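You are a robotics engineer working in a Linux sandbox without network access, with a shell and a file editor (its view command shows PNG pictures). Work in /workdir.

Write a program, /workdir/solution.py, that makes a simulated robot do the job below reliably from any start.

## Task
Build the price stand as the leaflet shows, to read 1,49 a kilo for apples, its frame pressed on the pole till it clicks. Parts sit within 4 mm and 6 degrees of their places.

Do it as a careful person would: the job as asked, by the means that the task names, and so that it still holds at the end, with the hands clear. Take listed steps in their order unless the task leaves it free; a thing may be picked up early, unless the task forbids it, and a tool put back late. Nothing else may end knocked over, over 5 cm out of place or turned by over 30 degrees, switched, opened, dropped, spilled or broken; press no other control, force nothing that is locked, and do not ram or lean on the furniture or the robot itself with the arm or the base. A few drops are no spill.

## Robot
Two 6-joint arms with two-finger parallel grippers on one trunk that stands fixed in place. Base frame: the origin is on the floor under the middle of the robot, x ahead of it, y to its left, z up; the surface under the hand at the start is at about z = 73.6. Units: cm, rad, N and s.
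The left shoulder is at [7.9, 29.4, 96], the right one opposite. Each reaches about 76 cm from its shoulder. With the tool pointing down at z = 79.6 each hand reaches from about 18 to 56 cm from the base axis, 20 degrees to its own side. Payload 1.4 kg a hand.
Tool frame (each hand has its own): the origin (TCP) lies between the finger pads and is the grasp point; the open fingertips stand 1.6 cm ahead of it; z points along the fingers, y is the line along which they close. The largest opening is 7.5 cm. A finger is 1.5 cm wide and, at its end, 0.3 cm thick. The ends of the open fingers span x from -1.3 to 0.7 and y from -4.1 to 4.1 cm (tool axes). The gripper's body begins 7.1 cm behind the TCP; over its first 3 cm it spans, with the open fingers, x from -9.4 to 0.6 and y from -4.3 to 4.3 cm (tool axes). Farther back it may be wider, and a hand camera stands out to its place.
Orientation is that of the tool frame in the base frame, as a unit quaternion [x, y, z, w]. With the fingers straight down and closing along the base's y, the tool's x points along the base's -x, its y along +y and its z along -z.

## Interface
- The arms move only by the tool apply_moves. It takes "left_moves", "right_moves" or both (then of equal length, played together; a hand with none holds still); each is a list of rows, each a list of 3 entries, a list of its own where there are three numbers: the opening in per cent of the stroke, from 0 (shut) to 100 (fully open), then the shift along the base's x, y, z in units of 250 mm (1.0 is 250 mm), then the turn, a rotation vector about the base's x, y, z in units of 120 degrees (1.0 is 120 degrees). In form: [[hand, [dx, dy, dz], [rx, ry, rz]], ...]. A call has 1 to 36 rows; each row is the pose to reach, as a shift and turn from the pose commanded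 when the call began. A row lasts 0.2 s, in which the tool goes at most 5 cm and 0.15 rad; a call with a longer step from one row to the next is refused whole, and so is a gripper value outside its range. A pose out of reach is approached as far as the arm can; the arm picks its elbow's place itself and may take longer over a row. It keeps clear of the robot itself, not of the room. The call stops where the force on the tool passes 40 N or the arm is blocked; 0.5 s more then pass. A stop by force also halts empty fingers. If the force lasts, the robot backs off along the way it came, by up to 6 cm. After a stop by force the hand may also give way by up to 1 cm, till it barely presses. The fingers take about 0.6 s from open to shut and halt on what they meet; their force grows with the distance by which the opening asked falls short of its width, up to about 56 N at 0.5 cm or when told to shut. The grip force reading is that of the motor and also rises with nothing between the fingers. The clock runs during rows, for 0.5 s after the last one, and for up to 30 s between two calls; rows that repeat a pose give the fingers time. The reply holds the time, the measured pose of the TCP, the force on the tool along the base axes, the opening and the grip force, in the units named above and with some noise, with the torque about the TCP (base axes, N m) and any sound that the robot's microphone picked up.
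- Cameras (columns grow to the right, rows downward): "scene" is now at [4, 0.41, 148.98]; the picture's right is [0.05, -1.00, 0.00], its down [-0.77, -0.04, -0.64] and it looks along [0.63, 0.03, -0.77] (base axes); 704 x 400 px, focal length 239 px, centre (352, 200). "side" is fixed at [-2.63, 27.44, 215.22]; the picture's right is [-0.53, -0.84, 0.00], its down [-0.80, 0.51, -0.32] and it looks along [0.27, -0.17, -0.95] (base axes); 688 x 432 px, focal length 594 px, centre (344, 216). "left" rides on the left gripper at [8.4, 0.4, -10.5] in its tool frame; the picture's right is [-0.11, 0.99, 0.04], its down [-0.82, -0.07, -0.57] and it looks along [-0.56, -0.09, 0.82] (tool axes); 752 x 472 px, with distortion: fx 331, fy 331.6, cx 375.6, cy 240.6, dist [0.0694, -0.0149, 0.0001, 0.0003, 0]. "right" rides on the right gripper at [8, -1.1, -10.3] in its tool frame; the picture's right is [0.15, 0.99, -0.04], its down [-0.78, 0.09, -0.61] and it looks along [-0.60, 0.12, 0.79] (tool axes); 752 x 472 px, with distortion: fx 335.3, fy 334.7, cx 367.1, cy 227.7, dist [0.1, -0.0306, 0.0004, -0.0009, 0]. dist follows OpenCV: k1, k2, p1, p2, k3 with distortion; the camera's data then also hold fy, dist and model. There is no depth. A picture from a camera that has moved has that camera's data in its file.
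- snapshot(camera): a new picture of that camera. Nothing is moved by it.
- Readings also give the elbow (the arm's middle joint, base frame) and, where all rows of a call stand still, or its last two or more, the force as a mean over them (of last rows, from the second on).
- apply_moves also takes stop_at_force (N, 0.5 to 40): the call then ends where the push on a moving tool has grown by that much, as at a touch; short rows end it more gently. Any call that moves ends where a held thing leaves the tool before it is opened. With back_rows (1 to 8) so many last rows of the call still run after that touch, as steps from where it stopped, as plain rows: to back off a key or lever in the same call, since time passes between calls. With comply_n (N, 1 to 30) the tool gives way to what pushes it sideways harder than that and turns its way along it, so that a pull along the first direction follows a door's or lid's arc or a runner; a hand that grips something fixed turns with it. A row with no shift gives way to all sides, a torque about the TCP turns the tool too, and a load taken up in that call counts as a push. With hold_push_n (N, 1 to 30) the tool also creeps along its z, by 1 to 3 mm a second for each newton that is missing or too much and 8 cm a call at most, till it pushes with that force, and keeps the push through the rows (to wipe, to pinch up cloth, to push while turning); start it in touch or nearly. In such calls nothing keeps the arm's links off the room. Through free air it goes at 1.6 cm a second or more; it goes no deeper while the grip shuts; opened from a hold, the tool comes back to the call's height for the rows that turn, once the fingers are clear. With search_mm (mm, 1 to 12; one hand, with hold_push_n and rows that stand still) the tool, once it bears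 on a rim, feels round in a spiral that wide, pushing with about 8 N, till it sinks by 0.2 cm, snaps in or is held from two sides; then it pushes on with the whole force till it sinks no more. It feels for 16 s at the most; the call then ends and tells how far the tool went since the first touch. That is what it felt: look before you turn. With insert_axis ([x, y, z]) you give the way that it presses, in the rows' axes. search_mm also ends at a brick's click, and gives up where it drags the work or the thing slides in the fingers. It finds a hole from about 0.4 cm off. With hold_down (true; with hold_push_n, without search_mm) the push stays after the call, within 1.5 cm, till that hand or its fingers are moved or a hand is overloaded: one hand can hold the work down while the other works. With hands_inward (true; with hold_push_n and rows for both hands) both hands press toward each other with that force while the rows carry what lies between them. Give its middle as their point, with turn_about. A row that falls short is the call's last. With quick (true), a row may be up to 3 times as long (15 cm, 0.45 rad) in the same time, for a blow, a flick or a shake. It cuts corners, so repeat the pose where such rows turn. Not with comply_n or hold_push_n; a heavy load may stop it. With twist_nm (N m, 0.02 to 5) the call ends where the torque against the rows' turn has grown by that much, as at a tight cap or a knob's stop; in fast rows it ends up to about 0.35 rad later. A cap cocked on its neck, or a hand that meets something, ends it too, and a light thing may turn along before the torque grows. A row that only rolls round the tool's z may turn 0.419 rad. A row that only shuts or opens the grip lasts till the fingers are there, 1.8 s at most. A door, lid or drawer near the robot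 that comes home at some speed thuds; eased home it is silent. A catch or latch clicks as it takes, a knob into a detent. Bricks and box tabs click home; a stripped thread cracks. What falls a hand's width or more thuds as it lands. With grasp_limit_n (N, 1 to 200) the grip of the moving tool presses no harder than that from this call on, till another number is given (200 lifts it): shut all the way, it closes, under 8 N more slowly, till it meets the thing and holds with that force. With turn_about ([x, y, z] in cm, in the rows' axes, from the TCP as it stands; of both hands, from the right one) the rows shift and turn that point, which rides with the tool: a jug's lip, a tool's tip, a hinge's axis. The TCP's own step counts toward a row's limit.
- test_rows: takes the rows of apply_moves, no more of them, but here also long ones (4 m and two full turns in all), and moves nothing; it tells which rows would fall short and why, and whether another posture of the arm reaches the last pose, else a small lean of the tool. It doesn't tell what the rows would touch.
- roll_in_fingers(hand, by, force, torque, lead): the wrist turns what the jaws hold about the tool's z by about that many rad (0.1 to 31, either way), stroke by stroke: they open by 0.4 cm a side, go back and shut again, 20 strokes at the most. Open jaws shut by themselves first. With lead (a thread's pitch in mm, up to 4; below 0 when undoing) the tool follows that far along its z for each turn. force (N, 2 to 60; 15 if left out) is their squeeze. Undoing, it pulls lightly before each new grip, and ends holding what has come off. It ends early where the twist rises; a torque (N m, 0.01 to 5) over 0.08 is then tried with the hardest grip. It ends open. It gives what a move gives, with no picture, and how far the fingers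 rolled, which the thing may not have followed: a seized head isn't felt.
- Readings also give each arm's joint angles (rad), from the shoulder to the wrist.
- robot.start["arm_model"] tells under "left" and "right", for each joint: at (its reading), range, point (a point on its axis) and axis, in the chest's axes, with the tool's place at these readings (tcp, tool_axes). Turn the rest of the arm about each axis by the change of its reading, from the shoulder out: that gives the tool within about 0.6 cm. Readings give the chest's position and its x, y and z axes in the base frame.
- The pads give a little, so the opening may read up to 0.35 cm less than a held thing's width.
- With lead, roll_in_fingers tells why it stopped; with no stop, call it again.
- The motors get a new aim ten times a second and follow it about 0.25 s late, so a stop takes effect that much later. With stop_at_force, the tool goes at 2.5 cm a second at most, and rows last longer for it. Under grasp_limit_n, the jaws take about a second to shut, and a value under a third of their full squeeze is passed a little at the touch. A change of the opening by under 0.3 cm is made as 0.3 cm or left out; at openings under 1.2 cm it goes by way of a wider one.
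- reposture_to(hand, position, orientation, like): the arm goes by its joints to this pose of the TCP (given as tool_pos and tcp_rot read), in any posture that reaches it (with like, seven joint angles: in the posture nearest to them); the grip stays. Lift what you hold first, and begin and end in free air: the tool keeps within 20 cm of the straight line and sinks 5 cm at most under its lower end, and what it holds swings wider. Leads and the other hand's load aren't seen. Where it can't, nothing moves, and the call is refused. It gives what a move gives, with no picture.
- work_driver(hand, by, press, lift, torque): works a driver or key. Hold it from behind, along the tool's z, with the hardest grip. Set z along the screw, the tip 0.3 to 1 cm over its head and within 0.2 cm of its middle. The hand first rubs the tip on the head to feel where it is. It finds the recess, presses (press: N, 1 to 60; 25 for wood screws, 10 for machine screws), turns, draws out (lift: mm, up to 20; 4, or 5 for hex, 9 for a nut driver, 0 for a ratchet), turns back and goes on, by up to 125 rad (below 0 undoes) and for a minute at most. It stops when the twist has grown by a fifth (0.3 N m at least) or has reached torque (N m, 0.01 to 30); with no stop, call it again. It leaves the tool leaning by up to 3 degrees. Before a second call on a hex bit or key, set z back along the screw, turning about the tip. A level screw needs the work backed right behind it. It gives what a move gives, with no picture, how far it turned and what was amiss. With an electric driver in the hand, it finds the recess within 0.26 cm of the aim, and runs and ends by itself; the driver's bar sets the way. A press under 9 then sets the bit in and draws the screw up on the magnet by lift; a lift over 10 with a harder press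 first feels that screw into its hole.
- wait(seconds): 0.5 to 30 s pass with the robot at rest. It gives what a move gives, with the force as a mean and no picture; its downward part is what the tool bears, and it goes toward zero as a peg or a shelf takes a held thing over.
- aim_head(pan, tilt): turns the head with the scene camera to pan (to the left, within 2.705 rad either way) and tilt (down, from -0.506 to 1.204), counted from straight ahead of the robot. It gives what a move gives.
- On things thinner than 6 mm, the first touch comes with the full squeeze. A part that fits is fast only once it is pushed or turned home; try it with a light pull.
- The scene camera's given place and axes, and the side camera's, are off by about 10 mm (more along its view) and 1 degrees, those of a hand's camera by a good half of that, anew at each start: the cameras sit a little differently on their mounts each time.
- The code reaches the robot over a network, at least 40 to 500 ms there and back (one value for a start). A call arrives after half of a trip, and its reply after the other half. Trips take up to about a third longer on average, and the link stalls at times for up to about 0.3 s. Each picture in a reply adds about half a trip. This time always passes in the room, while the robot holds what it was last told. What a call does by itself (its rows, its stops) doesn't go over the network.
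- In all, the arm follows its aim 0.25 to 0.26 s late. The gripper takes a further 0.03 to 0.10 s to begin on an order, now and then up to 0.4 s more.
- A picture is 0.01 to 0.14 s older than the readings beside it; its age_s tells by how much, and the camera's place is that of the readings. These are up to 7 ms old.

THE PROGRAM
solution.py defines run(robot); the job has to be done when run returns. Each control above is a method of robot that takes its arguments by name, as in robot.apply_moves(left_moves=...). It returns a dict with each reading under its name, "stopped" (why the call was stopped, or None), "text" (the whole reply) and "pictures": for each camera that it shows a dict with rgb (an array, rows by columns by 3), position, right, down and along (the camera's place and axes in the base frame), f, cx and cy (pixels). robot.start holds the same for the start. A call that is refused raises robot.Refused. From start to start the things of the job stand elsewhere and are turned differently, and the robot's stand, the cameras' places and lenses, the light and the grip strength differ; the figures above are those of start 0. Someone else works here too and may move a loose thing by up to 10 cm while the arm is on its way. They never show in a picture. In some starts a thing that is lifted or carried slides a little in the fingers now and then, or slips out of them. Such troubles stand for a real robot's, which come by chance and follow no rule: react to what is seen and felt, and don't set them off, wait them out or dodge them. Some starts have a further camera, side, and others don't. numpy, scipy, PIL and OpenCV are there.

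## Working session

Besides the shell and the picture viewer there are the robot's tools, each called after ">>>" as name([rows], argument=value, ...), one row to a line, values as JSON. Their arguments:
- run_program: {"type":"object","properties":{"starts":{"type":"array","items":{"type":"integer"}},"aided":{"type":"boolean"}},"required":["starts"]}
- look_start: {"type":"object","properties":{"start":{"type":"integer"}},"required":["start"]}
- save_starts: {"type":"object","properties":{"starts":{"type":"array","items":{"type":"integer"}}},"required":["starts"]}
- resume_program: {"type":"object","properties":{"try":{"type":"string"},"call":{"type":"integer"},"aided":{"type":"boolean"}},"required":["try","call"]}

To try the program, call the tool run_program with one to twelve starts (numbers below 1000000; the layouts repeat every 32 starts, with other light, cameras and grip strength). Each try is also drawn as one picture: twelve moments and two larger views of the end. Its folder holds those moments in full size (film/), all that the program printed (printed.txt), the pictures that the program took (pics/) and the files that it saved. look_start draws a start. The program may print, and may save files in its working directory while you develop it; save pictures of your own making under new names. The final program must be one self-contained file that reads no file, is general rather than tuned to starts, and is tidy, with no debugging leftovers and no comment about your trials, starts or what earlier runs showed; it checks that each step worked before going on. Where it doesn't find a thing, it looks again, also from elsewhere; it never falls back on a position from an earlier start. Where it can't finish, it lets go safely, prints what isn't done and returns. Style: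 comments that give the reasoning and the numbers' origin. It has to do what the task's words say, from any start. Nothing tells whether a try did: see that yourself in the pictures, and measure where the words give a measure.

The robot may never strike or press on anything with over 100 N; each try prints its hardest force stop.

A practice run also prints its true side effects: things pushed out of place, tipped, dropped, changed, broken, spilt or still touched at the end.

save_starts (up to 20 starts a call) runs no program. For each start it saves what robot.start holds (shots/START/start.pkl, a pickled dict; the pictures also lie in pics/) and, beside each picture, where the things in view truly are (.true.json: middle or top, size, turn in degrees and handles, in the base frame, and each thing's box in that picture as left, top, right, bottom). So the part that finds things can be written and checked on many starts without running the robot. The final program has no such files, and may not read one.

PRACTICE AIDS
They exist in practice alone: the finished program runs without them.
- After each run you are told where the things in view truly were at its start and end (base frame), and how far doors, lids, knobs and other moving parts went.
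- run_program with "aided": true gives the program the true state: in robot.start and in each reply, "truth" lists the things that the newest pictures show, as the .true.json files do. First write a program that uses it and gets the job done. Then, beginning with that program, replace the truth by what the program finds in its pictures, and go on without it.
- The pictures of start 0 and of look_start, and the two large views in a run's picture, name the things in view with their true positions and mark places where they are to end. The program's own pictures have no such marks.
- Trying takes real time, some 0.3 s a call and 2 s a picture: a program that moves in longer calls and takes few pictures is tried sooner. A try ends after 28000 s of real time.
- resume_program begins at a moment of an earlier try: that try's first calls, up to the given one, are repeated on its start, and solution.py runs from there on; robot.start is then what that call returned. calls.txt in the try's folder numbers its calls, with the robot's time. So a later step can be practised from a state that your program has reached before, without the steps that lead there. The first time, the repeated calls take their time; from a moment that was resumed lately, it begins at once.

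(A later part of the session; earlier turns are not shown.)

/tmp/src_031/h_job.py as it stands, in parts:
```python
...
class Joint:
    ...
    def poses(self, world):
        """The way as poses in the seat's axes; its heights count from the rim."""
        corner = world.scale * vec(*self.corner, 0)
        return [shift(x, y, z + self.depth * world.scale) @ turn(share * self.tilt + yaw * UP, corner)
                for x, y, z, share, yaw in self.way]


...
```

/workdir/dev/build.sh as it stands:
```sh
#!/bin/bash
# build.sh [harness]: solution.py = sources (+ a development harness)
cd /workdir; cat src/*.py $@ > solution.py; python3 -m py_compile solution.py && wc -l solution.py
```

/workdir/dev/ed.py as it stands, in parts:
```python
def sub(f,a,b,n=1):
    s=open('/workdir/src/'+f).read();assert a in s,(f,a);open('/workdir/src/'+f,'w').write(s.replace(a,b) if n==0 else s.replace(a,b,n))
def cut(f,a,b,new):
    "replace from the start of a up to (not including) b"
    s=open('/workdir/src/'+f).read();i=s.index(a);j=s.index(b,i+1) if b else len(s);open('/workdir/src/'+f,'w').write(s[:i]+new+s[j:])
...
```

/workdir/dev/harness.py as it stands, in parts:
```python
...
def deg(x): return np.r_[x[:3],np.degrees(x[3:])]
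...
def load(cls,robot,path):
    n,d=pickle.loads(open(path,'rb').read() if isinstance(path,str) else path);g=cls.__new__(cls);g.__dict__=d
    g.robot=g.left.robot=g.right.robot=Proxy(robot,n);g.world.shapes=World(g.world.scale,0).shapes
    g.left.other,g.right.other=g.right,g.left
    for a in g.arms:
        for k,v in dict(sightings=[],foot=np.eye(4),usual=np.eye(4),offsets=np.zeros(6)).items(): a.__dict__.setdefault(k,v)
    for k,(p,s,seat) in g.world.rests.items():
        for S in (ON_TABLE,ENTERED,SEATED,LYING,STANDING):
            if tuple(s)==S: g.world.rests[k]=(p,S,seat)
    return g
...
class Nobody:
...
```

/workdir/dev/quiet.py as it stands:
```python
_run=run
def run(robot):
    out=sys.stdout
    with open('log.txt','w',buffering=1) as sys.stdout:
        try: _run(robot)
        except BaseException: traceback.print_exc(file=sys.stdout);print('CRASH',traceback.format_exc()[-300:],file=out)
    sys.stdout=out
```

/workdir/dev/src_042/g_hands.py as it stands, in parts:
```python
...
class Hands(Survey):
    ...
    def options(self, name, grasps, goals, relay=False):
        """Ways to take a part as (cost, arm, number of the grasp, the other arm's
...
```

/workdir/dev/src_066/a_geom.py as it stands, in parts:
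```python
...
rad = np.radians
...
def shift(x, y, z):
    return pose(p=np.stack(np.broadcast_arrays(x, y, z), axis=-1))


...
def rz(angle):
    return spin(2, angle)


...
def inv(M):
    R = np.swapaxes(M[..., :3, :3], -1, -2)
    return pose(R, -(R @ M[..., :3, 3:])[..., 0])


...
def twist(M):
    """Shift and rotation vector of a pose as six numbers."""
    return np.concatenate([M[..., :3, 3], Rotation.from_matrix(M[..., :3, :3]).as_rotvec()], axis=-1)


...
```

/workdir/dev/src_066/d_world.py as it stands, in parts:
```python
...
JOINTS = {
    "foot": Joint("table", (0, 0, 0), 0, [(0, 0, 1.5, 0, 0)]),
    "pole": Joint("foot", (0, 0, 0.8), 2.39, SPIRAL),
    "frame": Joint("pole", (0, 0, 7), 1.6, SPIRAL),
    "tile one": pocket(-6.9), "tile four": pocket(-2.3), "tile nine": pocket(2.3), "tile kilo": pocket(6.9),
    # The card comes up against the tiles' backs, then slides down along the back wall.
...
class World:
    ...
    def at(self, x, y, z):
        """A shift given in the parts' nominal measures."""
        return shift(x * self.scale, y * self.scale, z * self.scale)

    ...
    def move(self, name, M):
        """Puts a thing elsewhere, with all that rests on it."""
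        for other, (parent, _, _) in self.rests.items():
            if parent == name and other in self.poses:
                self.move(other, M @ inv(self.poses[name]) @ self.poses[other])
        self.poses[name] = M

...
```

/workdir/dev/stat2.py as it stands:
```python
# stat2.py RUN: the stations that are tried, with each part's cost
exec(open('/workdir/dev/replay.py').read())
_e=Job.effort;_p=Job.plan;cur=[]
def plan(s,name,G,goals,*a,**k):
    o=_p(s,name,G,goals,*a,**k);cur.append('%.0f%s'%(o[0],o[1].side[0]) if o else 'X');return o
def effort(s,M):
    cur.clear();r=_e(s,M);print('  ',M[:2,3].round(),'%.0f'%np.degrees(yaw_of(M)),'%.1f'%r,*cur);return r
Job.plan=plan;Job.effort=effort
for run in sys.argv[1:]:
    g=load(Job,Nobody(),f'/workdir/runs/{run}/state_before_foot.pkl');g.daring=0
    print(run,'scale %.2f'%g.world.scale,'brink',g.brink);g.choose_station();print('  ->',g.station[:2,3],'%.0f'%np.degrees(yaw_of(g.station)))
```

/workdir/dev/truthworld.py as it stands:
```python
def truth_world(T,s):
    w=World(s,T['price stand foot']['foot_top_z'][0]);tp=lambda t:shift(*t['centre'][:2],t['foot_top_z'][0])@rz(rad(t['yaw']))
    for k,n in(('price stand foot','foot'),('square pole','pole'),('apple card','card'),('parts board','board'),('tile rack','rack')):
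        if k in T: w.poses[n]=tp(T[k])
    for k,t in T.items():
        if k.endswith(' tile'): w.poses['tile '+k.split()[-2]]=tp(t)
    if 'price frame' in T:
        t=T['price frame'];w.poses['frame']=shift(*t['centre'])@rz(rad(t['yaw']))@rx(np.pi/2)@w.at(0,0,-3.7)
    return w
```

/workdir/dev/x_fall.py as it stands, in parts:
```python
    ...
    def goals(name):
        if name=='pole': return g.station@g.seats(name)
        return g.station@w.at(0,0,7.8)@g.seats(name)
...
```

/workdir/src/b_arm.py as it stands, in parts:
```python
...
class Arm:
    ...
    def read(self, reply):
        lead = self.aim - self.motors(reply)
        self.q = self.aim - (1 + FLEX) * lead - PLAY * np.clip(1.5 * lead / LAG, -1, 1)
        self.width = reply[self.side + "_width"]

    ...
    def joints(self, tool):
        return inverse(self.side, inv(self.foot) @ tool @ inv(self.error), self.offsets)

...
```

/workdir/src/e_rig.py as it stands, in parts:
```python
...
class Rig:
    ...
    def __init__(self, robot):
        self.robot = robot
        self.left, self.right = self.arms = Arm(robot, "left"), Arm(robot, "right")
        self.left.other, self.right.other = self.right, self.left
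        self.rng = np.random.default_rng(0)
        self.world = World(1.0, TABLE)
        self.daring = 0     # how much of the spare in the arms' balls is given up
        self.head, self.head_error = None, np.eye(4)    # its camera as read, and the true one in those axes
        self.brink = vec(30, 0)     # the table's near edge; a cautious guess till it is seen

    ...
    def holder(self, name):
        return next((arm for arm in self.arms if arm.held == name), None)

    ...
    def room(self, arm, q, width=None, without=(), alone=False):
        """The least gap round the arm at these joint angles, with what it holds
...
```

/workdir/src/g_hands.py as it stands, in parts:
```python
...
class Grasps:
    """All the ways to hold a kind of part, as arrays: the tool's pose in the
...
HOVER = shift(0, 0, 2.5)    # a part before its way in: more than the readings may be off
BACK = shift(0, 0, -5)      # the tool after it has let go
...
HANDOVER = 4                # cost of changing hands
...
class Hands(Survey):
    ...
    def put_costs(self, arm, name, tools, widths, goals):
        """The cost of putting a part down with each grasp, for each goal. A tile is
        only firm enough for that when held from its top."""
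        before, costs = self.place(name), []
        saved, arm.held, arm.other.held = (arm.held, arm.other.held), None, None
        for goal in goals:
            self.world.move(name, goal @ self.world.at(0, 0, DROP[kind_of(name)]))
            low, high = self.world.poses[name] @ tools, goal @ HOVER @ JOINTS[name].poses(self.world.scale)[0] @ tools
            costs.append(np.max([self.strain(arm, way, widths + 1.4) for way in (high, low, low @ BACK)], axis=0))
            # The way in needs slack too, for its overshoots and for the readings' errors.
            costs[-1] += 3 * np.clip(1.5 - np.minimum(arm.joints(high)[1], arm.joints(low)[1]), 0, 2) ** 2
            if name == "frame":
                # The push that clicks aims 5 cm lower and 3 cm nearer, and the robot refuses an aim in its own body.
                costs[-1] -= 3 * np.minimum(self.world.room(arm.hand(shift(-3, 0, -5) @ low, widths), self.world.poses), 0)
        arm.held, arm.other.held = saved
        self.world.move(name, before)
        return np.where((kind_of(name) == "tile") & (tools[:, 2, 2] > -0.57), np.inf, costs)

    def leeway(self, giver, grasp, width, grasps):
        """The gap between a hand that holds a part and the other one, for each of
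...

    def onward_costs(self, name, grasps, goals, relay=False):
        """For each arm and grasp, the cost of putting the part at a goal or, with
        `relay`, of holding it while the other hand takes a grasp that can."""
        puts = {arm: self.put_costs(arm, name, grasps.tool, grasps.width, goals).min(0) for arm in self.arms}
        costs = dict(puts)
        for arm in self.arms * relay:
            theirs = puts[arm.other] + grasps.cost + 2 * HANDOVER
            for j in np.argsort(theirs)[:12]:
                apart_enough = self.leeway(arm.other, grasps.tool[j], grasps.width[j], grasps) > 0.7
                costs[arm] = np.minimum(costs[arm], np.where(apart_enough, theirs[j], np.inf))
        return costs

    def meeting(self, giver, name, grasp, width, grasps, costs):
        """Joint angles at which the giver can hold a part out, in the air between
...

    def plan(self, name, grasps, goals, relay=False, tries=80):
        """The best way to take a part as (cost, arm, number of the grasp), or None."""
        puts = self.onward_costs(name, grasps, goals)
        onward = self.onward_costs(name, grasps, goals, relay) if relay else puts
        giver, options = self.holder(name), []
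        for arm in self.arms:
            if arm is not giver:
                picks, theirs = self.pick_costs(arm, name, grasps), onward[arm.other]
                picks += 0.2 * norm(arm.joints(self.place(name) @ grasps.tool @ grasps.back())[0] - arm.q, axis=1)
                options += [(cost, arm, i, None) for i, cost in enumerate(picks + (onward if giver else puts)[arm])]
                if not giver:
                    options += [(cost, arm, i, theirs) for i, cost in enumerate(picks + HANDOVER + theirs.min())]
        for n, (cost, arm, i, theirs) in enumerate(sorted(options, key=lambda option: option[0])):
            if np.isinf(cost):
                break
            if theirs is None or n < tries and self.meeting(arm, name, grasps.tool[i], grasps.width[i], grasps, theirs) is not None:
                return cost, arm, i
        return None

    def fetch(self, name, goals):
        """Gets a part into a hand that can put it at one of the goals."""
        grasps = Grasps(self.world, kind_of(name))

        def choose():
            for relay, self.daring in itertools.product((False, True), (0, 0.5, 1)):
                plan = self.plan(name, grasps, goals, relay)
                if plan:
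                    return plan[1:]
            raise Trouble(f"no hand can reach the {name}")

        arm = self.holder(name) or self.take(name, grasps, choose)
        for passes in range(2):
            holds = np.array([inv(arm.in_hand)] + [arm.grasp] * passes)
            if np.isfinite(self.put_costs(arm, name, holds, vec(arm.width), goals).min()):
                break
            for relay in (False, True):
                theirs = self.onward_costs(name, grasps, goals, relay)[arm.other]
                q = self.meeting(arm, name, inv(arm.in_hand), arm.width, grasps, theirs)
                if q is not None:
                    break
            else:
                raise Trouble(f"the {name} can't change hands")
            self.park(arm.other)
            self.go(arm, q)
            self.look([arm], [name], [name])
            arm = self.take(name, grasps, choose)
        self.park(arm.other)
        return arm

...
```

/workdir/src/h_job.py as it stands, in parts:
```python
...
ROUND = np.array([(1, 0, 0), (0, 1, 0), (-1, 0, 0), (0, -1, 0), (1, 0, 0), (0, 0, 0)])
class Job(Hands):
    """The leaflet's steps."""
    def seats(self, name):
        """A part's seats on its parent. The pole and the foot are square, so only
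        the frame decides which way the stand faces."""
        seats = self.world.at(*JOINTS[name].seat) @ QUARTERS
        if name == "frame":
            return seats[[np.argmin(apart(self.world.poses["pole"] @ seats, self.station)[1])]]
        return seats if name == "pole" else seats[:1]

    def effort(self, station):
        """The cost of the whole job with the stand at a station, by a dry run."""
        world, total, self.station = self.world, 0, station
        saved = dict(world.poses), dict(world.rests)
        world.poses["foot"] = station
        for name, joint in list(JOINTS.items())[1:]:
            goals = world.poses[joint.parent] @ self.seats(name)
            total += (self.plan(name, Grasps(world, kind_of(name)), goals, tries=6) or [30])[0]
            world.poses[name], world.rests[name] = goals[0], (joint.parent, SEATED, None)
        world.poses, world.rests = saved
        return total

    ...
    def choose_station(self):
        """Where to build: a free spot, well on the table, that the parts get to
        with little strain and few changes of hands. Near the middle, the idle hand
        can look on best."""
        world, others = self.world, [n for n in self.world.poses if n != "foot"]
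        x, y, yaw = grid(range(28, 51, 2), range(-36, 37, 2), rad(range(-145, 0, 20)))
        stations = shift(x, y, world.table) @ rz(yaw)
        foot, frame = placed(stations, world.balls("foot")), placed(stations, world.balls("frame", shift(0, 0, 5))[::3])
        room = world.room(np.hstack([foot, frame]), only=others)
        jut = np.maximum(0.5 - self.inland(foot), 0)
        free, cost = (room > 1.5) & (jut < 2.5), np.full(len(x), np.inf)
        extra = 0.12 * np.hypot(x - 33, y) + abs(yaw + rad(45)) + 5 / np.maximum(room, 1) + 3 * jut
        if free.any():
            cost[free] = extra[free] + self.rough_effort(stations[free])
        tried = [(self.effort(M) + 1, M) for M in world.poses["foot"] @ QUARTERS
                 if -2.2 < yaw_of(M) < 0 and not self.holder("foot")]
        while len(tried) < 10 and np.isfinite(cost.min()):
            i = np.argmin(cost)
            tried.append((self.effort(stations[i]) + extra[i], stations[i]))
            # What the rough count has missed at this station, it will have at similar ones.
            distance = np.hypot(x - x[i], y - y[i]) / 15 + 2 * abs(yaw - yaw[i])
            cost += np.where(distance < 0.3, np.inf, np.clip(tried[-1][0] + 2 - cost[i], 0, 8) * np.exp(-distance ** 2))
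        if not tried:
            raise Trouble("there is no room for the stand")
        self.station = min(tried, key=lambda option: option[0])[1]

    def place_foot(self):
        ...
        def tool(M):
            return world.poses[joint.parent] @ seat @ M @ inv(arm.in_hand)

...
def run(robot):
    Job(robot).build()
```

```bash
cd /workdir && cat dev/feas4.py dev/ed.py; cp -r src dev/src_068; cat > /tmp/e1.py <<'E'
exec(open('/workdir/dev/ed.py').read())
sub('g_hands.py','''            costs[-1] += 3 * np.clip(1.5 - np.minimum(arm.joints(high)[1], arm.joints(low)[1]), 0, 2) ** 2
''','''            slack = np.minimum(arm.joints(high)[1], arm.joints(low)[1])
            costs[-1] += 3 * np.clip(1.5 - slack, 0, 2) ** 2 + 8 * (slack < self.reserve)
''')
sub('g_hands.py','''    def onward_costs(self, name, grasps, goals, relay=False):
        """For each arm and grasp, the cost of putting the part at a goal or, with
        `relay`, of holding it while the other hand takes a grasp that can."""
        puts = {arm: self.put_costs(arm, name, grasps.tool, grasps.width, goals).min(0) for arm in self.arms}
        costs = dict(puts)
        for arm in self.arms * relay:
            theirs = puts[arm.other] + grasps.cost + 2 * HANDOVER
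            for j in np.argsort(theirs)[:12]:
                apart_enough = self.leeway(arm.other, grasps.tool[j], grasps.width[j], grasps) > 0.7
                costs[arm] = np.minimum(costs[arm], np.where(apart_enough, theirs[j], np.inf))
        return costs
''','''    def onward_costs(self, name, grasps, goals, relays=0):
        """For each arm and grasp, the cost of getting the part to a goal, if it may
        change hands so many more times."""
        costs = {arm: self.put_costs(arm, name, grasps.tool, grasps.width, goals).min(0) for arm in self.arms}
        for _ in range(relays):
            for taker, theirs in [(arm, costs[arm] + grasps.cost + 2 * HANDOVER) for arm in self.arms]:
                for j in np.argsort(theirs)[:40]:
                    apart_enough = self.leeway(taker, grasps.tool[j], grasps.width[j], grasps) > 0.7
                    costs[taker.other] = np.minimum(costs[taker.other], np.where(apart_enough, theirs[j], np.inf))
        return costs
''')
sub('g_hands.py','def plan(self, name, grasps, goals, relay=False, tries=80):','def plan(self, name, grasps, goals, relays=0, tries=80):')
sub('g_hands.py','onward = self.onward_costs(name, grasps, goals, relay) if relay else puts','onward = self.onward_costs(name, grasps, goals, relays) if relays else puts')
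sub('g_hands.py','''            for relay, self.daring in itertools.product((False, True), (0, 0.5, 1)):
                plan = self.plan(name, grasps, goals, relay)''','''            for relays, self.daring in itertools.product(range(3), (0, 0.5, 1)):
                plan = self.plan(name, grasps, goals, relays)''')
sub('g_hands.py','''        for passes in range(2):
            holds = np.array([inv(arm.in_hand)] + [arm.grasp] * passes)''','''        for passes in range(3):
            holds = np.array([inv(arm.in_hand)] + [arm.grasp] * bool(passes))''')
sub('g_hands.py','''            for relay in (False, True):
                theirs = self.onward_costs(name, grasps, goals, relay)[arm.other]''','''            for relays in range(3):
                theirs = self.onward_costs(name, grasps, goals, relays)[arm.other]''')
sub('e_rig.py','''        self.head, self.head_error =''','''        self.reserve = 0    # the reach, in cm, that a plan should have to spare
        self.head, self.head_error =''')
sub('h_job.py','''        """The cost of the whole job with the stand at a station, by a dry run."""
        world, total, self.station = self.world, 0, station''','''        """The cost of the whole job with the stand at a station, by a dry run. The
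        heavy foot will come down about a centimetre beside it."""
        world, total, self.station, self.reserve = self.world, 0, station, 1.2''')
sub('h_job.py','''        world.poses, world.rests = saved
''','''        world.poses, world.rests, self.reserve = *saved, 0
''')
E
python3 /tmp/e1.py; sed -i 's/^    g.left.other,g.right.other=g.right,g.left/&;g.__dict__.setdefault("reserve",0)/' dev/harness.py; python3 dev/stat2.py 068_start574
cat > /tmp/c5.py <<'E'
exec(open('/workdir/dev/replay.py').read())
g=load(Job,Nobody(),f'/workdir/runs/068_start574/state_before_card.pkl');w=g.world;g.daring=0
G=Grasps(w,'card');goals=w.poses['frame']@g.seats('card')
for r in range(3):
    t=time.time();p=g.plan('card',G,goals,r);print(r,p,time.time()-t)
E
python3 /tmp/c5.py
```

```text
# best option for each part in each layout
exec(open('dev/feas3.py').read().split("if __name__")[0])
BR={s%32:find_brink(View(p),c,t) for s,p,c,t in pickle.load(open('/workdir/dev/heads.pkl','rb'))}
for s in map(int,sys.argv[1:]):
    try: g=job(s)
    except Exception as e: print(s,'skip',repr(e));continue
    g.brink=BR[s%32];w=g.world;t=time.time();g.choose_station();w.poses["foot"]=g.station;out=f"{s:2d} {g.station[:2,3]} {np.degrees(yaw_of(g.station)):.0f} {time.time()-t:.0f}s"
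    for name,joint in list(JOINTS.items())[1:]:
        goals=w.poses[joint.parent]@g.seats(name);G=Grasps(w,kind_of(name))
        if name in w.poses:
            for g.daring in (0,.5,1):
                o=g.plan(name,G,goals)
                if o: break
            H=o and np.isinf(g.put_costs(o[1],name,G.tool,G.width,goals).min(0)[o[2]])
            out+=f' {name[-4:]}:'+(f'{o[0]:.0f}{o[1].side[0]}{"H" if H else ""}{"!" if g.daring else ""}' if o else 'NONE')
        w.poses[name],w.rests[name]=goals[0],(joint.parent,SEATED,None)
    print(out,flush=True)
def sub(f,a,b,n=1):
    s=open('/workdir/src/'+f).read();assert a in s,(f,a);open('/workdir/src/'+f,'w').write(s.replace(a,b) if n==0 else s.replace(a,b,n))
def cut(f,a,b,new):
    "replace from the start of a up to (not including) b"
    s=open('/workdir/src/'+f).read();i=s.index(a);j=s.index(b,i+1) if b else len(s);open('/workdir/src/'+f,'w').write(s[:i]+new+s[j:])
def app(f,t): open('/workdir/src/'+f,'a').write(t)
068_start574 scale 1.05 brink [25.5   0.11]
   [49.  6.] -101 127.6 2l X X X 3l 3r X
   [49.  6.] -11 64.1 2l X 3r 6r 2l 8r 14l
   [38.  4.] -5 36.9 2l 8l 2r 2r 3r 7r 13l
   [ 30. -26.] -5 32.8 3l 7l 2r 2r 2r 2r 15l
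   [ 32. -32.] -45 33.4 4l 7l 2r 2r 2r 2r 13l
   [34.  0.] -85 74.9 2l X 5r 3r 2r 2r X
   [ 32. -28.] -65 48.4 3l 7l 2r 2r 2r 2r X
   [36.  2.] -25 53.4 2l 8l 2r 2r 3r 6r X
   [ 32. -32.] -145 72.8 3l X 3r 2r 2r 2r X
   [ 30. -34.] -5 49.6 4l 7l 2r 2r 2r 2r X
  -> [ 30. -26.] -5
0 None 0.29904675483703613
1 None 3.898134231567383
2 (np.float64(13.559287112083718), <sol.Arm object at 0x7f5017d30ec0>, 868) 7.72529673576355
```

```bash
cd /workdir && cat > /tmp/c6.py <<'E'
exec(open('/workdir/dev/replay.py').read())
g=load(Job,Nobody(),f'/workdir/runs/068_start574/state_before_foot.pkl');w=g.world;g.daring=0
_p=Job.plan
def plan(s,name,G,goals,*a,**k):
    o=_p(s,name,G,goals,*a,**k)
    if name=='card' and o:
        def d(i): return f'{i} p{G.tool[i][:3,3]} z{G.tool[i][:3,2]} x{G.tool[i][:3,0]} lean{deg(twist(G.lean[i]))[3:]}'
        i=o[2];print(o[0],d(i));c=s.onward_costs(name,G,goals);print('direct',c[s.left][i]);th=c[s.right]
        gap=g.leeway(g.left,G.tool[i],G.width[i],G)
        for j in np.flatnonzero(np.isfinite(th)&(gap>0.5)): print('     ',d(j),gap[j].round(1),th[j].round(1))
    return o
Job.plan=plan
for x,y,a in ((30,-26,-5),(32,-32,-45),(38,4,-5)): print(x,y,a);g.effort(shift(x,y,w.table)@rz(rad(a)))
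E
python3 /tmp/c6.py
```

```text
30 -26 -5
14.501821260964647 856 p[ 0.25  0.   10.64] z[-0.87 -0.   -0.5 ] x[ 0.5   0.   -0.87] lean[  5.97  -0.79 -14.99]
direct inf
      22 p[-8.34  0.   10.82] z[ 0.5   0.   -0.87] x[-0.87  0.   -0.5 ] lean[0. 0. 0.] 2.3 1.4
32 -32 -45
13.463124249159414 868 p[ 0.35  0.   10.72] z[-0.71 -0.   -0.71] x[ 0.71  0.   -0.71] lean[  5.97  -0.79 -14.99]
direct inf
      17 p[-8.26  0.   10.72] z[ 0.71  0.   -0.71] x[-0.71  0.   -0.71] lean[0. 0. 0.] 2.4 10.8
      697 p[-7.66  0.    8.87] z[ 0.87  0.   -0.5 ] x[0.5  0.   0.87] lean[0. 0. 0.] 3.9 14.4
38 4 -5
13.491904426296356 868 p[ 0.35  0.   10.72] z[-0.71 -0.   -0.71] x[ 0.71  0.   -0.71] lean[  5.97  -0.79 -14.99]
direct inf
      12 p[-8.16  0.   10.64] z[ 0.87  0.   -0.5 ] x[-0.5   0.   -0.87] lean[0. 0. 0.] 4.1 1.1
      17 p[-8.26  0.   10.72] z[ 0.71  0.   -0.71] x[-0.71  0.   -0.71] lean[0. 0. 0.] 2.4 1.1
      112 p[-7.56  0.   11.43] z[ 0.71  0.   -0.71] x[0.71 0.   0.71] lean[0. 0. 0.] 2.6 1.2
      117 p[-7.66  0.   11.51] z[ 0.87  0.   -0.5 ] x[0.5  0.   0.87] lean[0. 0. 0.] 3.6 1.2
      697 p[-7.66  0.    8.87] z[ 0.87  0.   -0.5 ] x[0.5  0.   0.87] lean[0. 0. 0.] 3.9 1.6
```

```bash
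cd /workdir && cat > /tmp/c7.py <<'E'
exec(open('/workdir/dev/replay.py').read())
g=load(Job,Nobody(),f'/workdir/runs/068_start574/state_before_card.pkl');w=g.world;g.daring=0
G=Grasps(w,'card');goals=w.poses['frame']@g.seats('card')
g2=shift(30,-26,goals[0][2,3])@rz(rad(-5))@w.at(0,.405,0)
for goal in (goals[0],g2):
    w.move('foot',goal@inv(w.poses['frame']@g.seats('card')[0])@w.poses['foot'])
    w.poses['card']=goal
    low=goal@G.tool[22];high=goal@HOVER@JOINTS['card'].poses(w.scale)[0]@G.tool[22]
    for M in (high,low,low@BACK):
        q,s=g.right.joints(M);print(q,s,g.room(g.right,q,1.8,alone=True))
E
python3 /tmp/c7.py
```

```text
[ 0.27 -0.55  1.85  1.33  0.12  0.36] 3.5995598994888693 4.6753603002229465
[ 0.31 -0.77  2.4   0.93  0.17  0.39] 11.64395370599146 -0.3125662695496598
[ 0.39 -0.81  2.23  1.16  0.21  0.46] 7.11896290013793 1.0396147317388882
[ 0.42 -0.58  1.86  1.38  0.21  0.53] 2.6628216328282566 5.035153880963696
[ 0.48 -0.8   2.4   0.99  0.27  0.56] 10.354553599136615 0.33551851681560807
[ 0.62 -0.82  2.22  1.23  0.33  0.7 ] 5.585624019728314 1.0396147317441793
```

```bash
cd /workdir && cat > /tmp/e2.py <<'E'
exec(open('/workdir/dev/ed.py').read())
sub('g_hands.py','''            slack = np.minimum(arm.joints(high)[1], arm.joints(low)[1])
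            costs[-1] += 3 * np.clip(1.5 - slack, 0, 2) ** 2 + 8 * (slack < self.reserve)
''','''            costs[-1] += 3 * np.clip(1.5 - np.minimum(arm.joints(high)[1], arm.joints(low)[1]), 0, 2) ** 2
''')
sub('e_rig.py','''        self.reserve = 0    # the reach, in cm, that a plan should have to spare
''','')
sub('h_job.py','''        """The cost of the whole job with the stand at a station, by a dry run. The
        heavy foot will come down about a centimetre beside it."""
        world, total, self.station, self.reserve = self.world, 0, station, 1.2''','''        """The cost of the whole job with the stand at a station, by a dry run."""
        world, total, self.station = self.world, 0, station''')
sub('h_job.py','''        world.poses, world.rests, self.reserve = *saved, 0
''','''        world.poses, world.rests = saved
''')
sub('h_job.py','tried = [(self.effort(M) + 1, M) for M','tried = [(self.effort(M) + 1, 1, M) for M')
sub('h_job.py','tried.append((self.effort(stations[i]) + extra[i], stations[i]))','tried.append((self.effort(stations[i]) + extra[i], extra[i], stations[i]))')
sub('h_job.py','''        self.station = min(tried, key=lambda option: option[0])[1]
''','''        # The heavy foot comes down a centimetre or two beside its aim. A good station bears that.
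        tried = [(np.mean([self.effort(shift(*1.3 * side) @ M) for side in ROUND[:4]]) + extra, M)
                 for _, extra, M in sorted(tried, key=FIRST)[:3]]
        self.station = min(tried, key=FIRST)[1]
''')
cut('g_hands.py','''                options += [(cost, arm, i, None) for i''','''    def fetch(''','''                options += [(cost, arm, i, None) for i, cost in enumerate(picks + (onward if giver else puts)[arm])]
                if not giver:
                    passes += [(cost, arm, i, theirs) for i, cost in enumerate(picks + HANDOVER + theirs.min())]
        # The other hand's best grasp may be in the first one's way.
        for cost, arm, i, theirs in sorted(passes, key=FIRST)[:tries]:
            if cost < min(option[0] for option in options if option[3] is None):
                free = self.leeway(arm, grasps.tool[i], grasps.width[i], grasps) > 0.5
                options.append((cost + np.min(theirs[free], initial=np.inf) - theirs.min(), arm, i, theirs))
        for cost, arm, i, theirs in sorted(options, key=FIRST):
            if np.isinf(cost):
                break
            if theirs is None or self.meeting(arm, name, grasps.tool[i], grasps.width[i], grasps, theirs) is not None:
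                return cost, arm, i
        return None

''')
sub('g_hands.py','giver, options = self.holder(name), []','giver, options, passes = self.holder(name), [], []')
E
python3 /tmp/e2.py; grep -n "lambda option\|lambda result" src/*.py; sed -n 1,40p src/a_geom.py; sed -n 1,30p dev/feas3.py
```

```text
src/b_arm.py:311:            step = min(options, key=lambda option: option[0])[1]
src/e_rig.py:145:        quality, arm.mount = max(results, key=lambda result: result[0])
src/e_rig.py:238:        return [M for _, M in sorted(found, key=lambda option: -option[0])[:6]]
src/e_rig.py:266:        share, fit = max(results, key=lambda result: result[0])
import collections
import contextlib
import itertools

import cv2
import numpy as np
from scipy.spatial import ConvexHull
from scipy.spatial.transform import Rotation

# ------------------------------------------------------------------ geometry
# Lengths are in cm, angles in rad, and a pose is a 4 x 4 matrix. Most helpers
# take whole stacks of them, since the planners try many at once.

rad = np.radians
norm = np.linalg.norm
UP = np.array([0.0, 0.0, 1.0])


def vec(*x):
    return np.array(x, float)


def unit(v):
    return np.asarray(v, float) / np.maximum(norm(v, axis=-1, keepdims=True), 1e-12)


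def wrap(a, period=2 * np.pi):
    return (a + period / 2) % period - period / 2


def pose(R=np.eye(3), p=(0, 0, 0)):
    M = np.zeros(np.broadcast_shapes(np.shape(R)[:-2], np.shape(p)[:-1]) + (4, 4))
    M[..., :3, :3], M[..., :3, 3], M[..., 3, 3] = R, p, 1
    return M


def shift(x, y, z):
    return pose(p=np.stack(np.broadcast_arrays(x, y, z), axis=-1))


exec(open('dev/lib.py').read())
def job(s):
    g=Job(Fake(start(s)));T=truth(s);w=g.world=truth_world(T,SC[s])
    if 'leaflet' in T: t=T['leaflet'];w.poses['leaflet']=shift(*t['centre'][:2],w.table)@rz(rad(t['yaw']))@shift(0,-4.6,0)@rx(rad(-19))
    for n in list(w.poses): w.settle(n,w.poses[n])
    for b in g.arms: b.q=PARKED[b.side].copy()
    return g
if __name__=='__main__':
  for s,n in((11,'frame'),(12,'frame'),(16,'frame'),(24,'frame'),(19,'pole')):
    g=job(s);w=g.world;w.poses['foot']=shift(33,-3,w.table)@rz(-.8)
    if n=='frame': w.poses['pole']=w.poses['foot']@w.at(0,0,.8)
    G=Grasps(w,n);a=g.left;tools=w.poses[n]@G.lean@G.tool;S=[];R=[]
    for way in (tools,tools@BACK,shift(0,0,3)@tools):
        q,sl=a.joints(way);S.append(sl);R.append(g.room(a,q,G.opening,alone=True))
    S,R=np.array(S),np.array(R);m=np.minimum(S.min(0),3*R.min(0))
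    for i in np.argsort(-m)[:4]: print(s,n,G.tool[i][:3,3],'z',tools[i][:3,2],'x',tools[i][:3,0],'slack',S[:,i],'room',R[:,i])
```

```bash
cd /workdir && cat > /tmp/e3.py <<'E'
exec(open('/workdir/dev/ed.py').read())
sub('a_geom.py','import itertools\n','import itertools\nimport operator\n')
sub('a_geom.py','UP = np.array([0.0, 0.0, 1.0])\n','UP = np.array([0.0, 0.0, 1.0])\nFIRST = operator.itemgetter(0)\n')
sub('b_arm.py','key=lambda option: option[0]','key=FIRST')
sub('e_rig.py','key=lambda result: result[0]','key=FIRST',0)
sub('e_rig.py','sorted(found, key=lambda option: -option[0])[:6]','sorted(found, key=FIRST, reverse=True)[:6]')
sub('g_hands.py','''        # The other hand's best grasp may be in the first one's way.
        for cost, arm, i, theirs in sorted(passes, key=FIRST)[:tries]:
            if cost < min(option[0] for option in options if option[3] is None):
''','''        direct = min(options, key=FIRST)[0]
        for cost, arm, i, theirs in sorted(passes, key=FIRST)[:tries]:
            if cost < direct:       # but this hand may be in the way of the other one's best grasp
''')
E
python3 /tmp/e3.py; cat dev/lib.py | head -20; sed -n '/    def plan/,/    def fetch/p' src/g_hands.py; time python3 dev/stat2.py 068_start574; python3 /tmp/c5.py
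```

```text
import glob,json,pickle,sys,time,os
for _f in sorted(glob.glob('/workdir/src/*.py')): exec(compile(open(_f).read(),_f,'exec'))
np.set_printoptions(precision=2,suppress=True,linewidth=180)
SC={int(k):v for k,v in json.load(open('/workdir/dev/scales.json')).items()}
exec(open('/workdir/dev/bundle.py').read())
def truth(s):
    T={}
    for f in sorted(glob.glob(f'/workdir/shots/{s}/pics/*.true.json')):
        for t in json.load(open(f))['things']: T[t['name']]=t
    return T
def start(s): return pickle.load(open(f'/workdir/shots/{s}/start.pkl','rb'))
class Fake:
    def __init__(s,st): s.start=st
exec(open('/workdir/dev/truthworld.py').read())
def data(s): return pickle.load(open(sorted(glob.glob(f'/workdir/runs/*_start{s}/data.pkl'))[-1],'rb'))
    def plan(self, name, grasps, goals, relays=0, tries=80):
        """The best way to take a part as (cost, arm, number of the grasp), or None."""
        puts = self.onward_costs(name, grasps, goals)
        onward = self.onward_costs(name, grasps, goals, relays) if relays else puts
        giver, options, passes = self.holder(name), [], []
        for arm in self.arms:
            if arm is not giver:
                picks, theirs = self.pick_costs(arm, name, grasps), onward[arm.other]
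                picks += 0.2 * norm(arm.joints(self.place(name) @ grasps.tool @ grasps.back())[0] - arm.q, axis=1)
                options += [(cost, arm, i, None) for i, cost in enumerate(picks + (onward if giver else puts)[arm])]
                if not giver:
                    passes += [(cost, arm, i, theirs) for i, cost in enumerate(picks + HANDOVER + theirs.min())]
        direct = min(options, key=FIRST)[0]
        for cost, arm, i, theirs in sorted(passes, key=FIRST)[:tries]:
            if cost < direct:       # but this hand may be in the way of the other one's best grasp
                free = self.leeway(arm, grasps.tool[i], grasps.width[i], grasps) > 0.5
                options.append((cost + np.min(theirs[free], initial=np.inf) - theirs.min(), arm, i, theirs))
        for cost, arm, i, theirs in sorted(options, key=FIRST):
            if np.isinf(cost):
                break
            if theirs is None or self.meeting(arm, name, grasps.tool[i], grasps.width[i], grasps, theirs) is not None:
                return cost, arm, i
        return None

    def fetch(self, name, goals):
068_start574 scale 1.05 brink [25.5   0.11]
   [49.  6.] -101 127.6 2l X X X 3l 3r X
   [49.  6.] -11 64.1 2l X 3r 6r 2l 8r 14l
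   [38.  4.] -5 36.9 2l 8l 2r 2r 3r 7r 14l
   [ 30. -26.] -5 33.2 3l 7l 2r 2r 2r 2r 15l
   [ 32. -32.] -45 35.3 4l 7l 2r 2r 2r 2r 15l
   [34.  0.] -85 74.9 2l X 5r 3r 2r 2r X
   [ 32. -28.] -65 48.4 3l 7l 2r 2r 2r 2r X
   [36.  2.] -25 53.5 2l 8l 2r 2r 3r 6r X
   [ 32. -32.] -145 72.8 3l X 3r 2r 2r 2r X
   [ 30. -34.] -5 49.6 4l 7l 2r 2r 2r 2r X
   [ 31. -26.] -5 32.9 3l 7l 2r 2r 2r 2r 15l
   [ 30. -25.] -5 32.8 2l 7l 2r 2r 2r 2r 15l
   [ 29. -26.] -5 33.1 2l 7l 2r 2r 2r 2r 15l
   [ 30. -27.] -5 48.4 3l 7l 2r 2r 2r 2r X
   [39.  4.] -5 37.1 2l 8l 2r 2r 3r 7r 14l
   [38.  5.] -5 36.9 2l 8l 2r 2r 3r 7r 14l
   [37.  4.] -5 36.8 2l 8l 2r 2r 3r 7r 14l
   [38.  3.] -5 40.2 2l 8l 2r 2r 6r 7r 13l
   [ 33. -32.] -45 32.9 4l 7l 2r 2r 2r 2r 14l
   [ 32. -31.] -45 41.7 4l 7l 2r 2r 2r 2r 22l
   [ 31. -32.] -45 75.7 X 7l 2r 2r 2r 2r X
   [ 32. -33.] -45 33.6 4l 7l 2r 2r 2r 2r 14l
  -> [38.  4.] -5
0 None 0.3026852607727051
1 None 3.9421050548553467
2 (np.float64(30.67736964261843), <sol.Arm object at 0x7f40eda34ec0>, 868) 7.892760992050171
real	0m44.288s
user	0m56.527s
sys	0m1.473s
```

```bash
cd /workdir && cat dev/x_go.py; grep -n "checkpoint\|look\[28" runs/068_start574/log.txt | tail -5 | cut -c1-150; echo 068_start574 > dev/resume.txt; dev/build.sh dev/harness.py dev/x_go.py dev/quiet.py; (python3 dev/feas4.py $(seq 0 31) > /tmp/feas_new.txt 2>&1 &)
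```

```text
def run(robot):
    import re
    best=None
    for path in sorted(glob.glob('/workdir/runs/'+open('/workdir/dev/resume.txt').read().strip()+'*/looks.pkl')):
        for n,r in states(path.split('/')[-2]).items():
            d=pickle.loads(r[1])[1]
            e=max(np.abs(a.motors(robot.start)-a.q).max() for a in d['arms'])
            if best is None or e<best[0]: best=(e,path,r)
    g=load(Job,robot,best[2][1]);print(best[:2],best[2][0])
    for a in g.arms: a.reset(robot.start)
    w=g.world;todo=[n for n in list(JOINTS)[1:] if w.rests[n][2] is None][:1]
    for k in range(3):
        try: g.note('=====',todo[0]);g.step(todo[0],k);break
        except Trouble as t: print('Trouble with the x:',t)
    print('calls',g.robot.n)
609:== checkpoint before_card at call 302
657:== checkpoint before_card at call 307
705:== checkpoint before_card at call 312
753:== checkpoint before_card at call 317
802:== checkpoint end at call 323
2508 solution.py
```

>>> resume_program(try="068_start574", call=280)

```text
start 574: the program ran to its end; ended at 949 s after 101 calls; force stops 0; side effects: price card is still touched; picture: runs/069_start574/film.png
truly, at the start (base frame, cm): price stand foot middle [48.9, 5.4, 76.6], turned -101.0 degrees; square pole middle [57.9, 24.0, 80.4], turned 105.0 degrees; figure one tile middle [45.8, -26.8, 78.9], turned -71.0 degrees; figure four tile middle [53.4, -24.1, 78.9], turned -71.0 degrees; figure nine tile middle [40.9, -12.7, 78.9], turned -71.0 degrees; kilo tile middle [48.8, -9.9, 78.9], turned -71.0 degrees; apple card middle [60.5, 39.3, 82.4], turned -82.0 degrees; price frame middle [46.4, 27.8, 76.7], turned -20.0 degrees; figure seven tile middle [43.4, -19.7, 78.9], turned -71.0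 degrees; parts board middle [56.3, 35.6, 76.7], turned -82.0 degrees; tile rack middle [47.2, -18.4, 76.3], turned -71.0 degrees; figure six tile middle [51.2, -17.0, 78.9], turned -71.0 degrees
truly, at the end (base frame, cm): price stand foot middle [31.5, -26.4, 76.6], turned -4.0 degrees; square pole middle [31.5, -26.4, 80.2], turned -3.0 degrees; figure one tile middle [24.3, -26.6, 88.9], turned -3.0 degrees; figure four tile middle [29.0, -26.8, 88.9], turned -3.0 degrees; figure nine tile middle [33.8, -27.1, 88.9], turned -3.0 degrees; kilo tile middle [38.6, -27.3, 88.9], turned -3.0 degrees; apple card middle [39.0, -2.7, 96.1], turned 98.0 degrees; price frame middle [31.5, -26.4, 86.8], turned -3.0 degrees; figure seven tile middle [43.4, -19.6, 78.9], turned -71.0 degrees; figure six tile middle [51.3, -17.0, 78.9], turned -71.0 degrees; tile rack middle [47.4, -18.3, 76.3], turned -72.0 degrees
```

```bash
cd /workdir && grep -v "^   mv\|cand" runs/069_start574/log.txt | cut -c1-230 | head -60; cat /tmp/feas_new.txt
```

```text
(np.float64(0.004285612305806263), '/workdir/runs/068_start574/looks.pkl') 278
===== card
== checkpoint before_card at call 280
time 929
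 look[283] l doubt[1.0] 2.0s S[0.7] board:0.85 card:0.74 dl[ 0.5   0.13  0.26 -0.98 -0.06 -0.24] d_card[ 0.04  0.09  0.01  0.38  0.47 -0.71]
 look[285] l doubt[0.34] 1.4s S[0.73] board:0.82 card:0.78 dl[-0.38 -0.15 -0.23  0.18 -0.13 -0.27] d_card[-0.22 -0.41 -0.04  0.33  0.81  0.28]
 look[288] l doubt[0.35] 1.5s S[0.75] board:0.86 card:0.80 dl[ 0.07 -0.    0.08  0.07  0.05 -0.18] d_card[ 0.19 -0.06  0.01 -0.21 -0.14 -0.1 ]
 look[297] l doubt[0.42] 1.5s S[0.63] card:0.64 board:0.00 dl[-0. -0.  0.  0. -0. -0.] d_card[ 0.21  0.18 -0.    0.83 -0.55 -0.06]
 look[300] l doubt[1.0] 1.8s S[0.0, 0.0] card:0.24 dl[0. 0. 0. 0. 0. 0.] d_card[0. 0. 0. 0. 0. 0.]
Trouble with the x: the card can't be seen where expected
===== card
== checkpoint before_card at call 300
time 1073
 seek[305] foot scene True 1.1s table
 seek[305] board scene True 0.6s table
 seek[305] rack scene True 1.0s table
 look[308] l doubt[1.0] 1.5s S[0.63] card:0.64 dl[-0.  0.  0. -0. -0.  0.] d_card[ 0.11 -0.14  0.02 -0.73 -0.08  0.06]
 look[312] r+l doubt[1.0, 1.0] 3.6s S[0.53, 0.56] card:0.56/0.62 dr[ 0.07  0.31  0.04 -0.92  0.14 -0.56] dl[-0.04  0.31 -0.07  0.01 -0.12  0.09] d_card[ 0.17 -0.33  0.08 -0.04 -0.29 -0.1 ]
 look[315] r+l doubt[0.33, 0.2] 2.8s S[0.51, 0.51] card:0.51/0.66 dr[ 0.02  0.09  0.01  0.11 -0.    0.06] dl[-0.    0.03 -0.01 -0.08 -0.02 -0.1 ] d_card[-0.05 -0.02  0.04  0.1   0.59  0.14]
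 look[321] r+l doubt[0.34, 0.2] 2.8s S[0.6, 0.62] card:0.62/0.60 dr[-0.09  0.04 -0.01 -0.26 -0.18  0.41] dl[ 0.    0.01  0.03 -0.17 -0.02  0.08] d_card[-0.23 -0.05 -0.14 -0.28  0.77  0.12]
 look[332] r doubt[0.24] 1.1s S[0.59, 0.6] card:0.60 dr[ 0. -0.  0.  0.  0.  0.] d_card[ 0.07 -0.11 -0.01 -0.53 -0.09  0.05]
 look[336] r doubt[1.0] 1.3s S[0.6, 0.64] card:0.65 dr[ 0.  0.  0. -0.  0.  0.] d_card[-0.11  0.05 -0.13  0.18  0.71  0.09]
 look[339] l+r doubt[0.9, 1.0] 3.4s S[0.58, 0.57] card:0.56/0.58 dl[-0.05 -0.02  0.02 -0.16 -0.16  0.17] dr[-0.03 -0.03  0.06 -0.2   0.02  0.27] d_card[-0.16  0.02 -0.25  0.36  1.2  -0.15]
 look[342] l+r doubt[0.33, 0.2] 2.9s S[0.59, 0.56] card:0.51/0.62 dl[-0.    0.03  0.   -0.15 -0.02  0.14] dr[-0.    0.01  0.   -0.08 -0.01 -0.  ] d_card[ 0.06  0.01  0.01  0.07 -0.21 -0.06]
 look[345] l+r doubt[0.34, 0.2] 2.6s S[0.57, 0.43] card:0.57/0.57 dl[ 0.03  0.04  0.   -0.63  0.    0.67] dr[ 0.    0.01 -0.01 -0.3  -0.03  0.11] d_card[ 0.15  0.1   0.17  0.55 -0.97 -0.04]
 look[355] l doubt[0.24] 1.1s S[0.64] card:0.66 dl[-0. -0.  0.  0. -0.  0.] d_card[-0.05 -0.07  0.04 -0.38  0.3   0.01]
 look[359] l doubt[0.85] 1.6s S[0.53, 0.53] card:0.45 dl[-0.  0.  0. -0. -0.  0.] d_card[-0.1  -0.04  0.06 -0.21  0.39 -0.04]
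 look[363] r+l doubt[1.0, 0.85] 3.7s S[0.62, 0.59] card:0.68/0.44 dr[-0.03  0.1  -0.03  1.51  0.2  -0.51] dl[ 0.01  0.08  0.02  0.48  0.25 -1.24] d_card[ 0.12  0.09 -0.14  1.32 -0.76  0.56]
 look[366] r+l doubt[0.39, 0.2] 3.1s S[0.35, 0.5] card:0.50/0.67 dr[-0.04  0.12  0.01  1.71 -0.05  0.18] dl[-0.01  0.03  0.01 -0.01  0.01 -0.55] d_card[-0.28  0.02  0.1   0.84  0.61  0.46]
 look[370] r+l doubt[0.39, 0.2] 2.9s S[0.26, 0.28] card:0.28/0.60 dr[0. 0. 0. 0. 0. 0.] dl[0. 0. 0. 0. 0. 0.] d_card[0. 0. 0. 0. 0. 0.]
Trouble with the x: the card can't be seen where expected
===== card
== checkpoint before_card at call 370
time 1413
 seek[377] foot scene True 1.2s table
 seek[377] board scene True 0.6s table
 seek[377] rack scene True 1.0s table
 look[379] l doubt[1.0] 1.2s S[0.38, 0.36] card:0.38 dl[0. 0. 0. 0. 0. 0.] d_card[0. 0. 0. 0. 0. 0.]
Trouble with the x: the card can't be seen where expected
calls 379
 0 [30.  0.] -45 42s pole:2l rame:8lH  one:2r four:2r nine:2r kilo:2r card:3l
 1 [32. -4.] -25 39s pole:4l rame:8lH  one:2r four:2r nine:2r kilo:2r card:3l
 2 [32. -2.] -45 39s pole:2l rame:8lH  one:2r four:3r nine:2r kilo:2r card:2l
 3 [32. -2.] -45 38s pole:2l rame:8lH  one:2r four:2r nine:2r kilo:2r card:4l
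 4 [34.  0.] -45 35s pole:2l rame:8lH  one:2r four:2r nine:2r kilo:2r card:5l
 5 [33.  -2.8] -91 36s pole:2l rame:8lH  one:2r four:2r nine:2r kilo:2r card:3l
 6 [34. 36.] -25 36s pole:2l rame:8rH  one:5l four:8l nine:2l kilo:3l card:8l
 7 [28.  4.] -25 42s pole:4l rame:8rH  one:2r four:3r nine:2r kilo:3r card:7l
 8 [28.  2.] -45 44s pole:3l rame:8lH  one:2r four:2r nine:2r kilo:2r card:4l
 9 [30. -4.] -45 41s pole:2l rame:8lH  one:2r four:2r nine:2r kilo:2r card:2l
10 [32.  2.] -5 51s pole:3l rame:8lH  one:2r four:2r nine:6r kilo:3l card:7lH
11 [32.  0.] -45 44s pole:4l rame:12lH  one:2r four:2r nine:2r kilo:2r card:2l
12 [34. -4.] -25 40s pole:4l rame:13lH  one:2r four:5r nine:2r kilo:5r card:7l
13 [32.  0.] -25 44s pole:4l rame:8lH  one:2r four:2r nine:2r kilo:2r card:4l
14 [30.  6.] -45 43s pole:3l rame:9lH  one:2r four:2r nine:2r kilo:2l card:2l
15 [35.7  9.7] -6 51s pole:4l rame:8lH  one:2r four:3r nine:5l kilo:3r card:6lH
16 [30. -2.] -45 42s pole:2l rame:13lH  one:2r four:2r nine:2r kilo:2r card:4l
17 [36.  8.] -5 43s pole:4l rame:8lH  one:2r four:2r nine:2l kilo:3l card:12lH
18 [28.  0.] -85 39s pole:2l rame:8lH  one:2r four:2r nine:2r kilo:2r card:2l
19 [32. -8.] -45 36s pole:10l rame:8lH  one:2r four:2r nine:2r kilo:2r card:2l
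20 [30. -2.] -5 44s pole:2l rame:8lH  one:2r four:2r nine:3l kilo:4r card:7lH
21 [32.  8.] -65 38s pole:4l rame:8lH  one:2r four:2r nine:2r kilo:2r card:9r
22 [28.  0.] -85 58s pole:2l rame:8lH  one:2r four:2r nine:2r kilo:2r card:4l
23 [32.  0.] -45 51s pole:3l rame:8lH  one:2r four:3r nine:3l kilo:6l card:2l
24 [32. 10.] -5 42s pole:2l rame:12lH  one:2r four:3r nine:3l kilo:3l card:3l
25 [28. 10.] -45 48s pole:2l rame:8lH  one:2r four:2r nine:2r kilo:2r card:9l
26 [34.3 -1.9] -100 47s pole:2l rame:8lH  one:2r four:2r nine:2r kilo:2r card:6r
27 [34. -2.] -45 48s pole:2l rame:7lH  one:2r four:2r nine:2r kilo:3r card:3l
28 [30.  2.] -25 40s pole:2l rame:8lH  one:2r four:2r nine:2r kilo:2r card:4l
29 [32. -4.] -45 44s pole:4l rame:8lH  one:2r four:2r nine:2r kilo:2r card:2l
30 [38.  6.] -5 41s pole:4l rame:8lH  one:2r four:3r nine:3r kilo:7r card:11l
31 [34. -6.] -25 41s pole:4l rame:8lH  one:2r four:3r nine:2r kilo:3r card:3l
```

```bash
cd /workdir && cat dev/ks2.py; python3 dev/ks2.py 420 069/574:300-300 069/574:359-379
```

```text
# ks2.py height run:from-to[:filter] ... : sheet of the debug drawings
import sys,glob,cv2,numpy as np
exec(open('/workdir/dev/bundle.py').read())
h=int(sys.argv[1]);ims=[]
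for a in sys.argv[2:]:
    run,rg,*flt=a.split(':');r,s=run.split('/');d=f'/workdir/runs/{r}_start{s}';lo,hi=map(int,(rg.split('-')*2)[:2])
    for f in sorted(glob.glob(f'{d}/k*.jpg')):
        b=f.split('/')[-1][1:-4]
        if lo<=int(b[:3])<=hi and (not flt or (b[3]=='s')==(flt[0]=='s')):
            im=cv2.imread(f)[...,::-1];k=min(h/im.shape[0],1.5*h/im.shape[1],1.5);im=cv2.resize(im,None,fx=k,fy=k,interpolation=cv2.INTER_AREA).copy()
            cv2.putText(im,s+':'+b,(2,14),0,.5,(255,0,255),2);ims.append(im)
sheet(ims,'/workdir/pics/m.png',1800)
```

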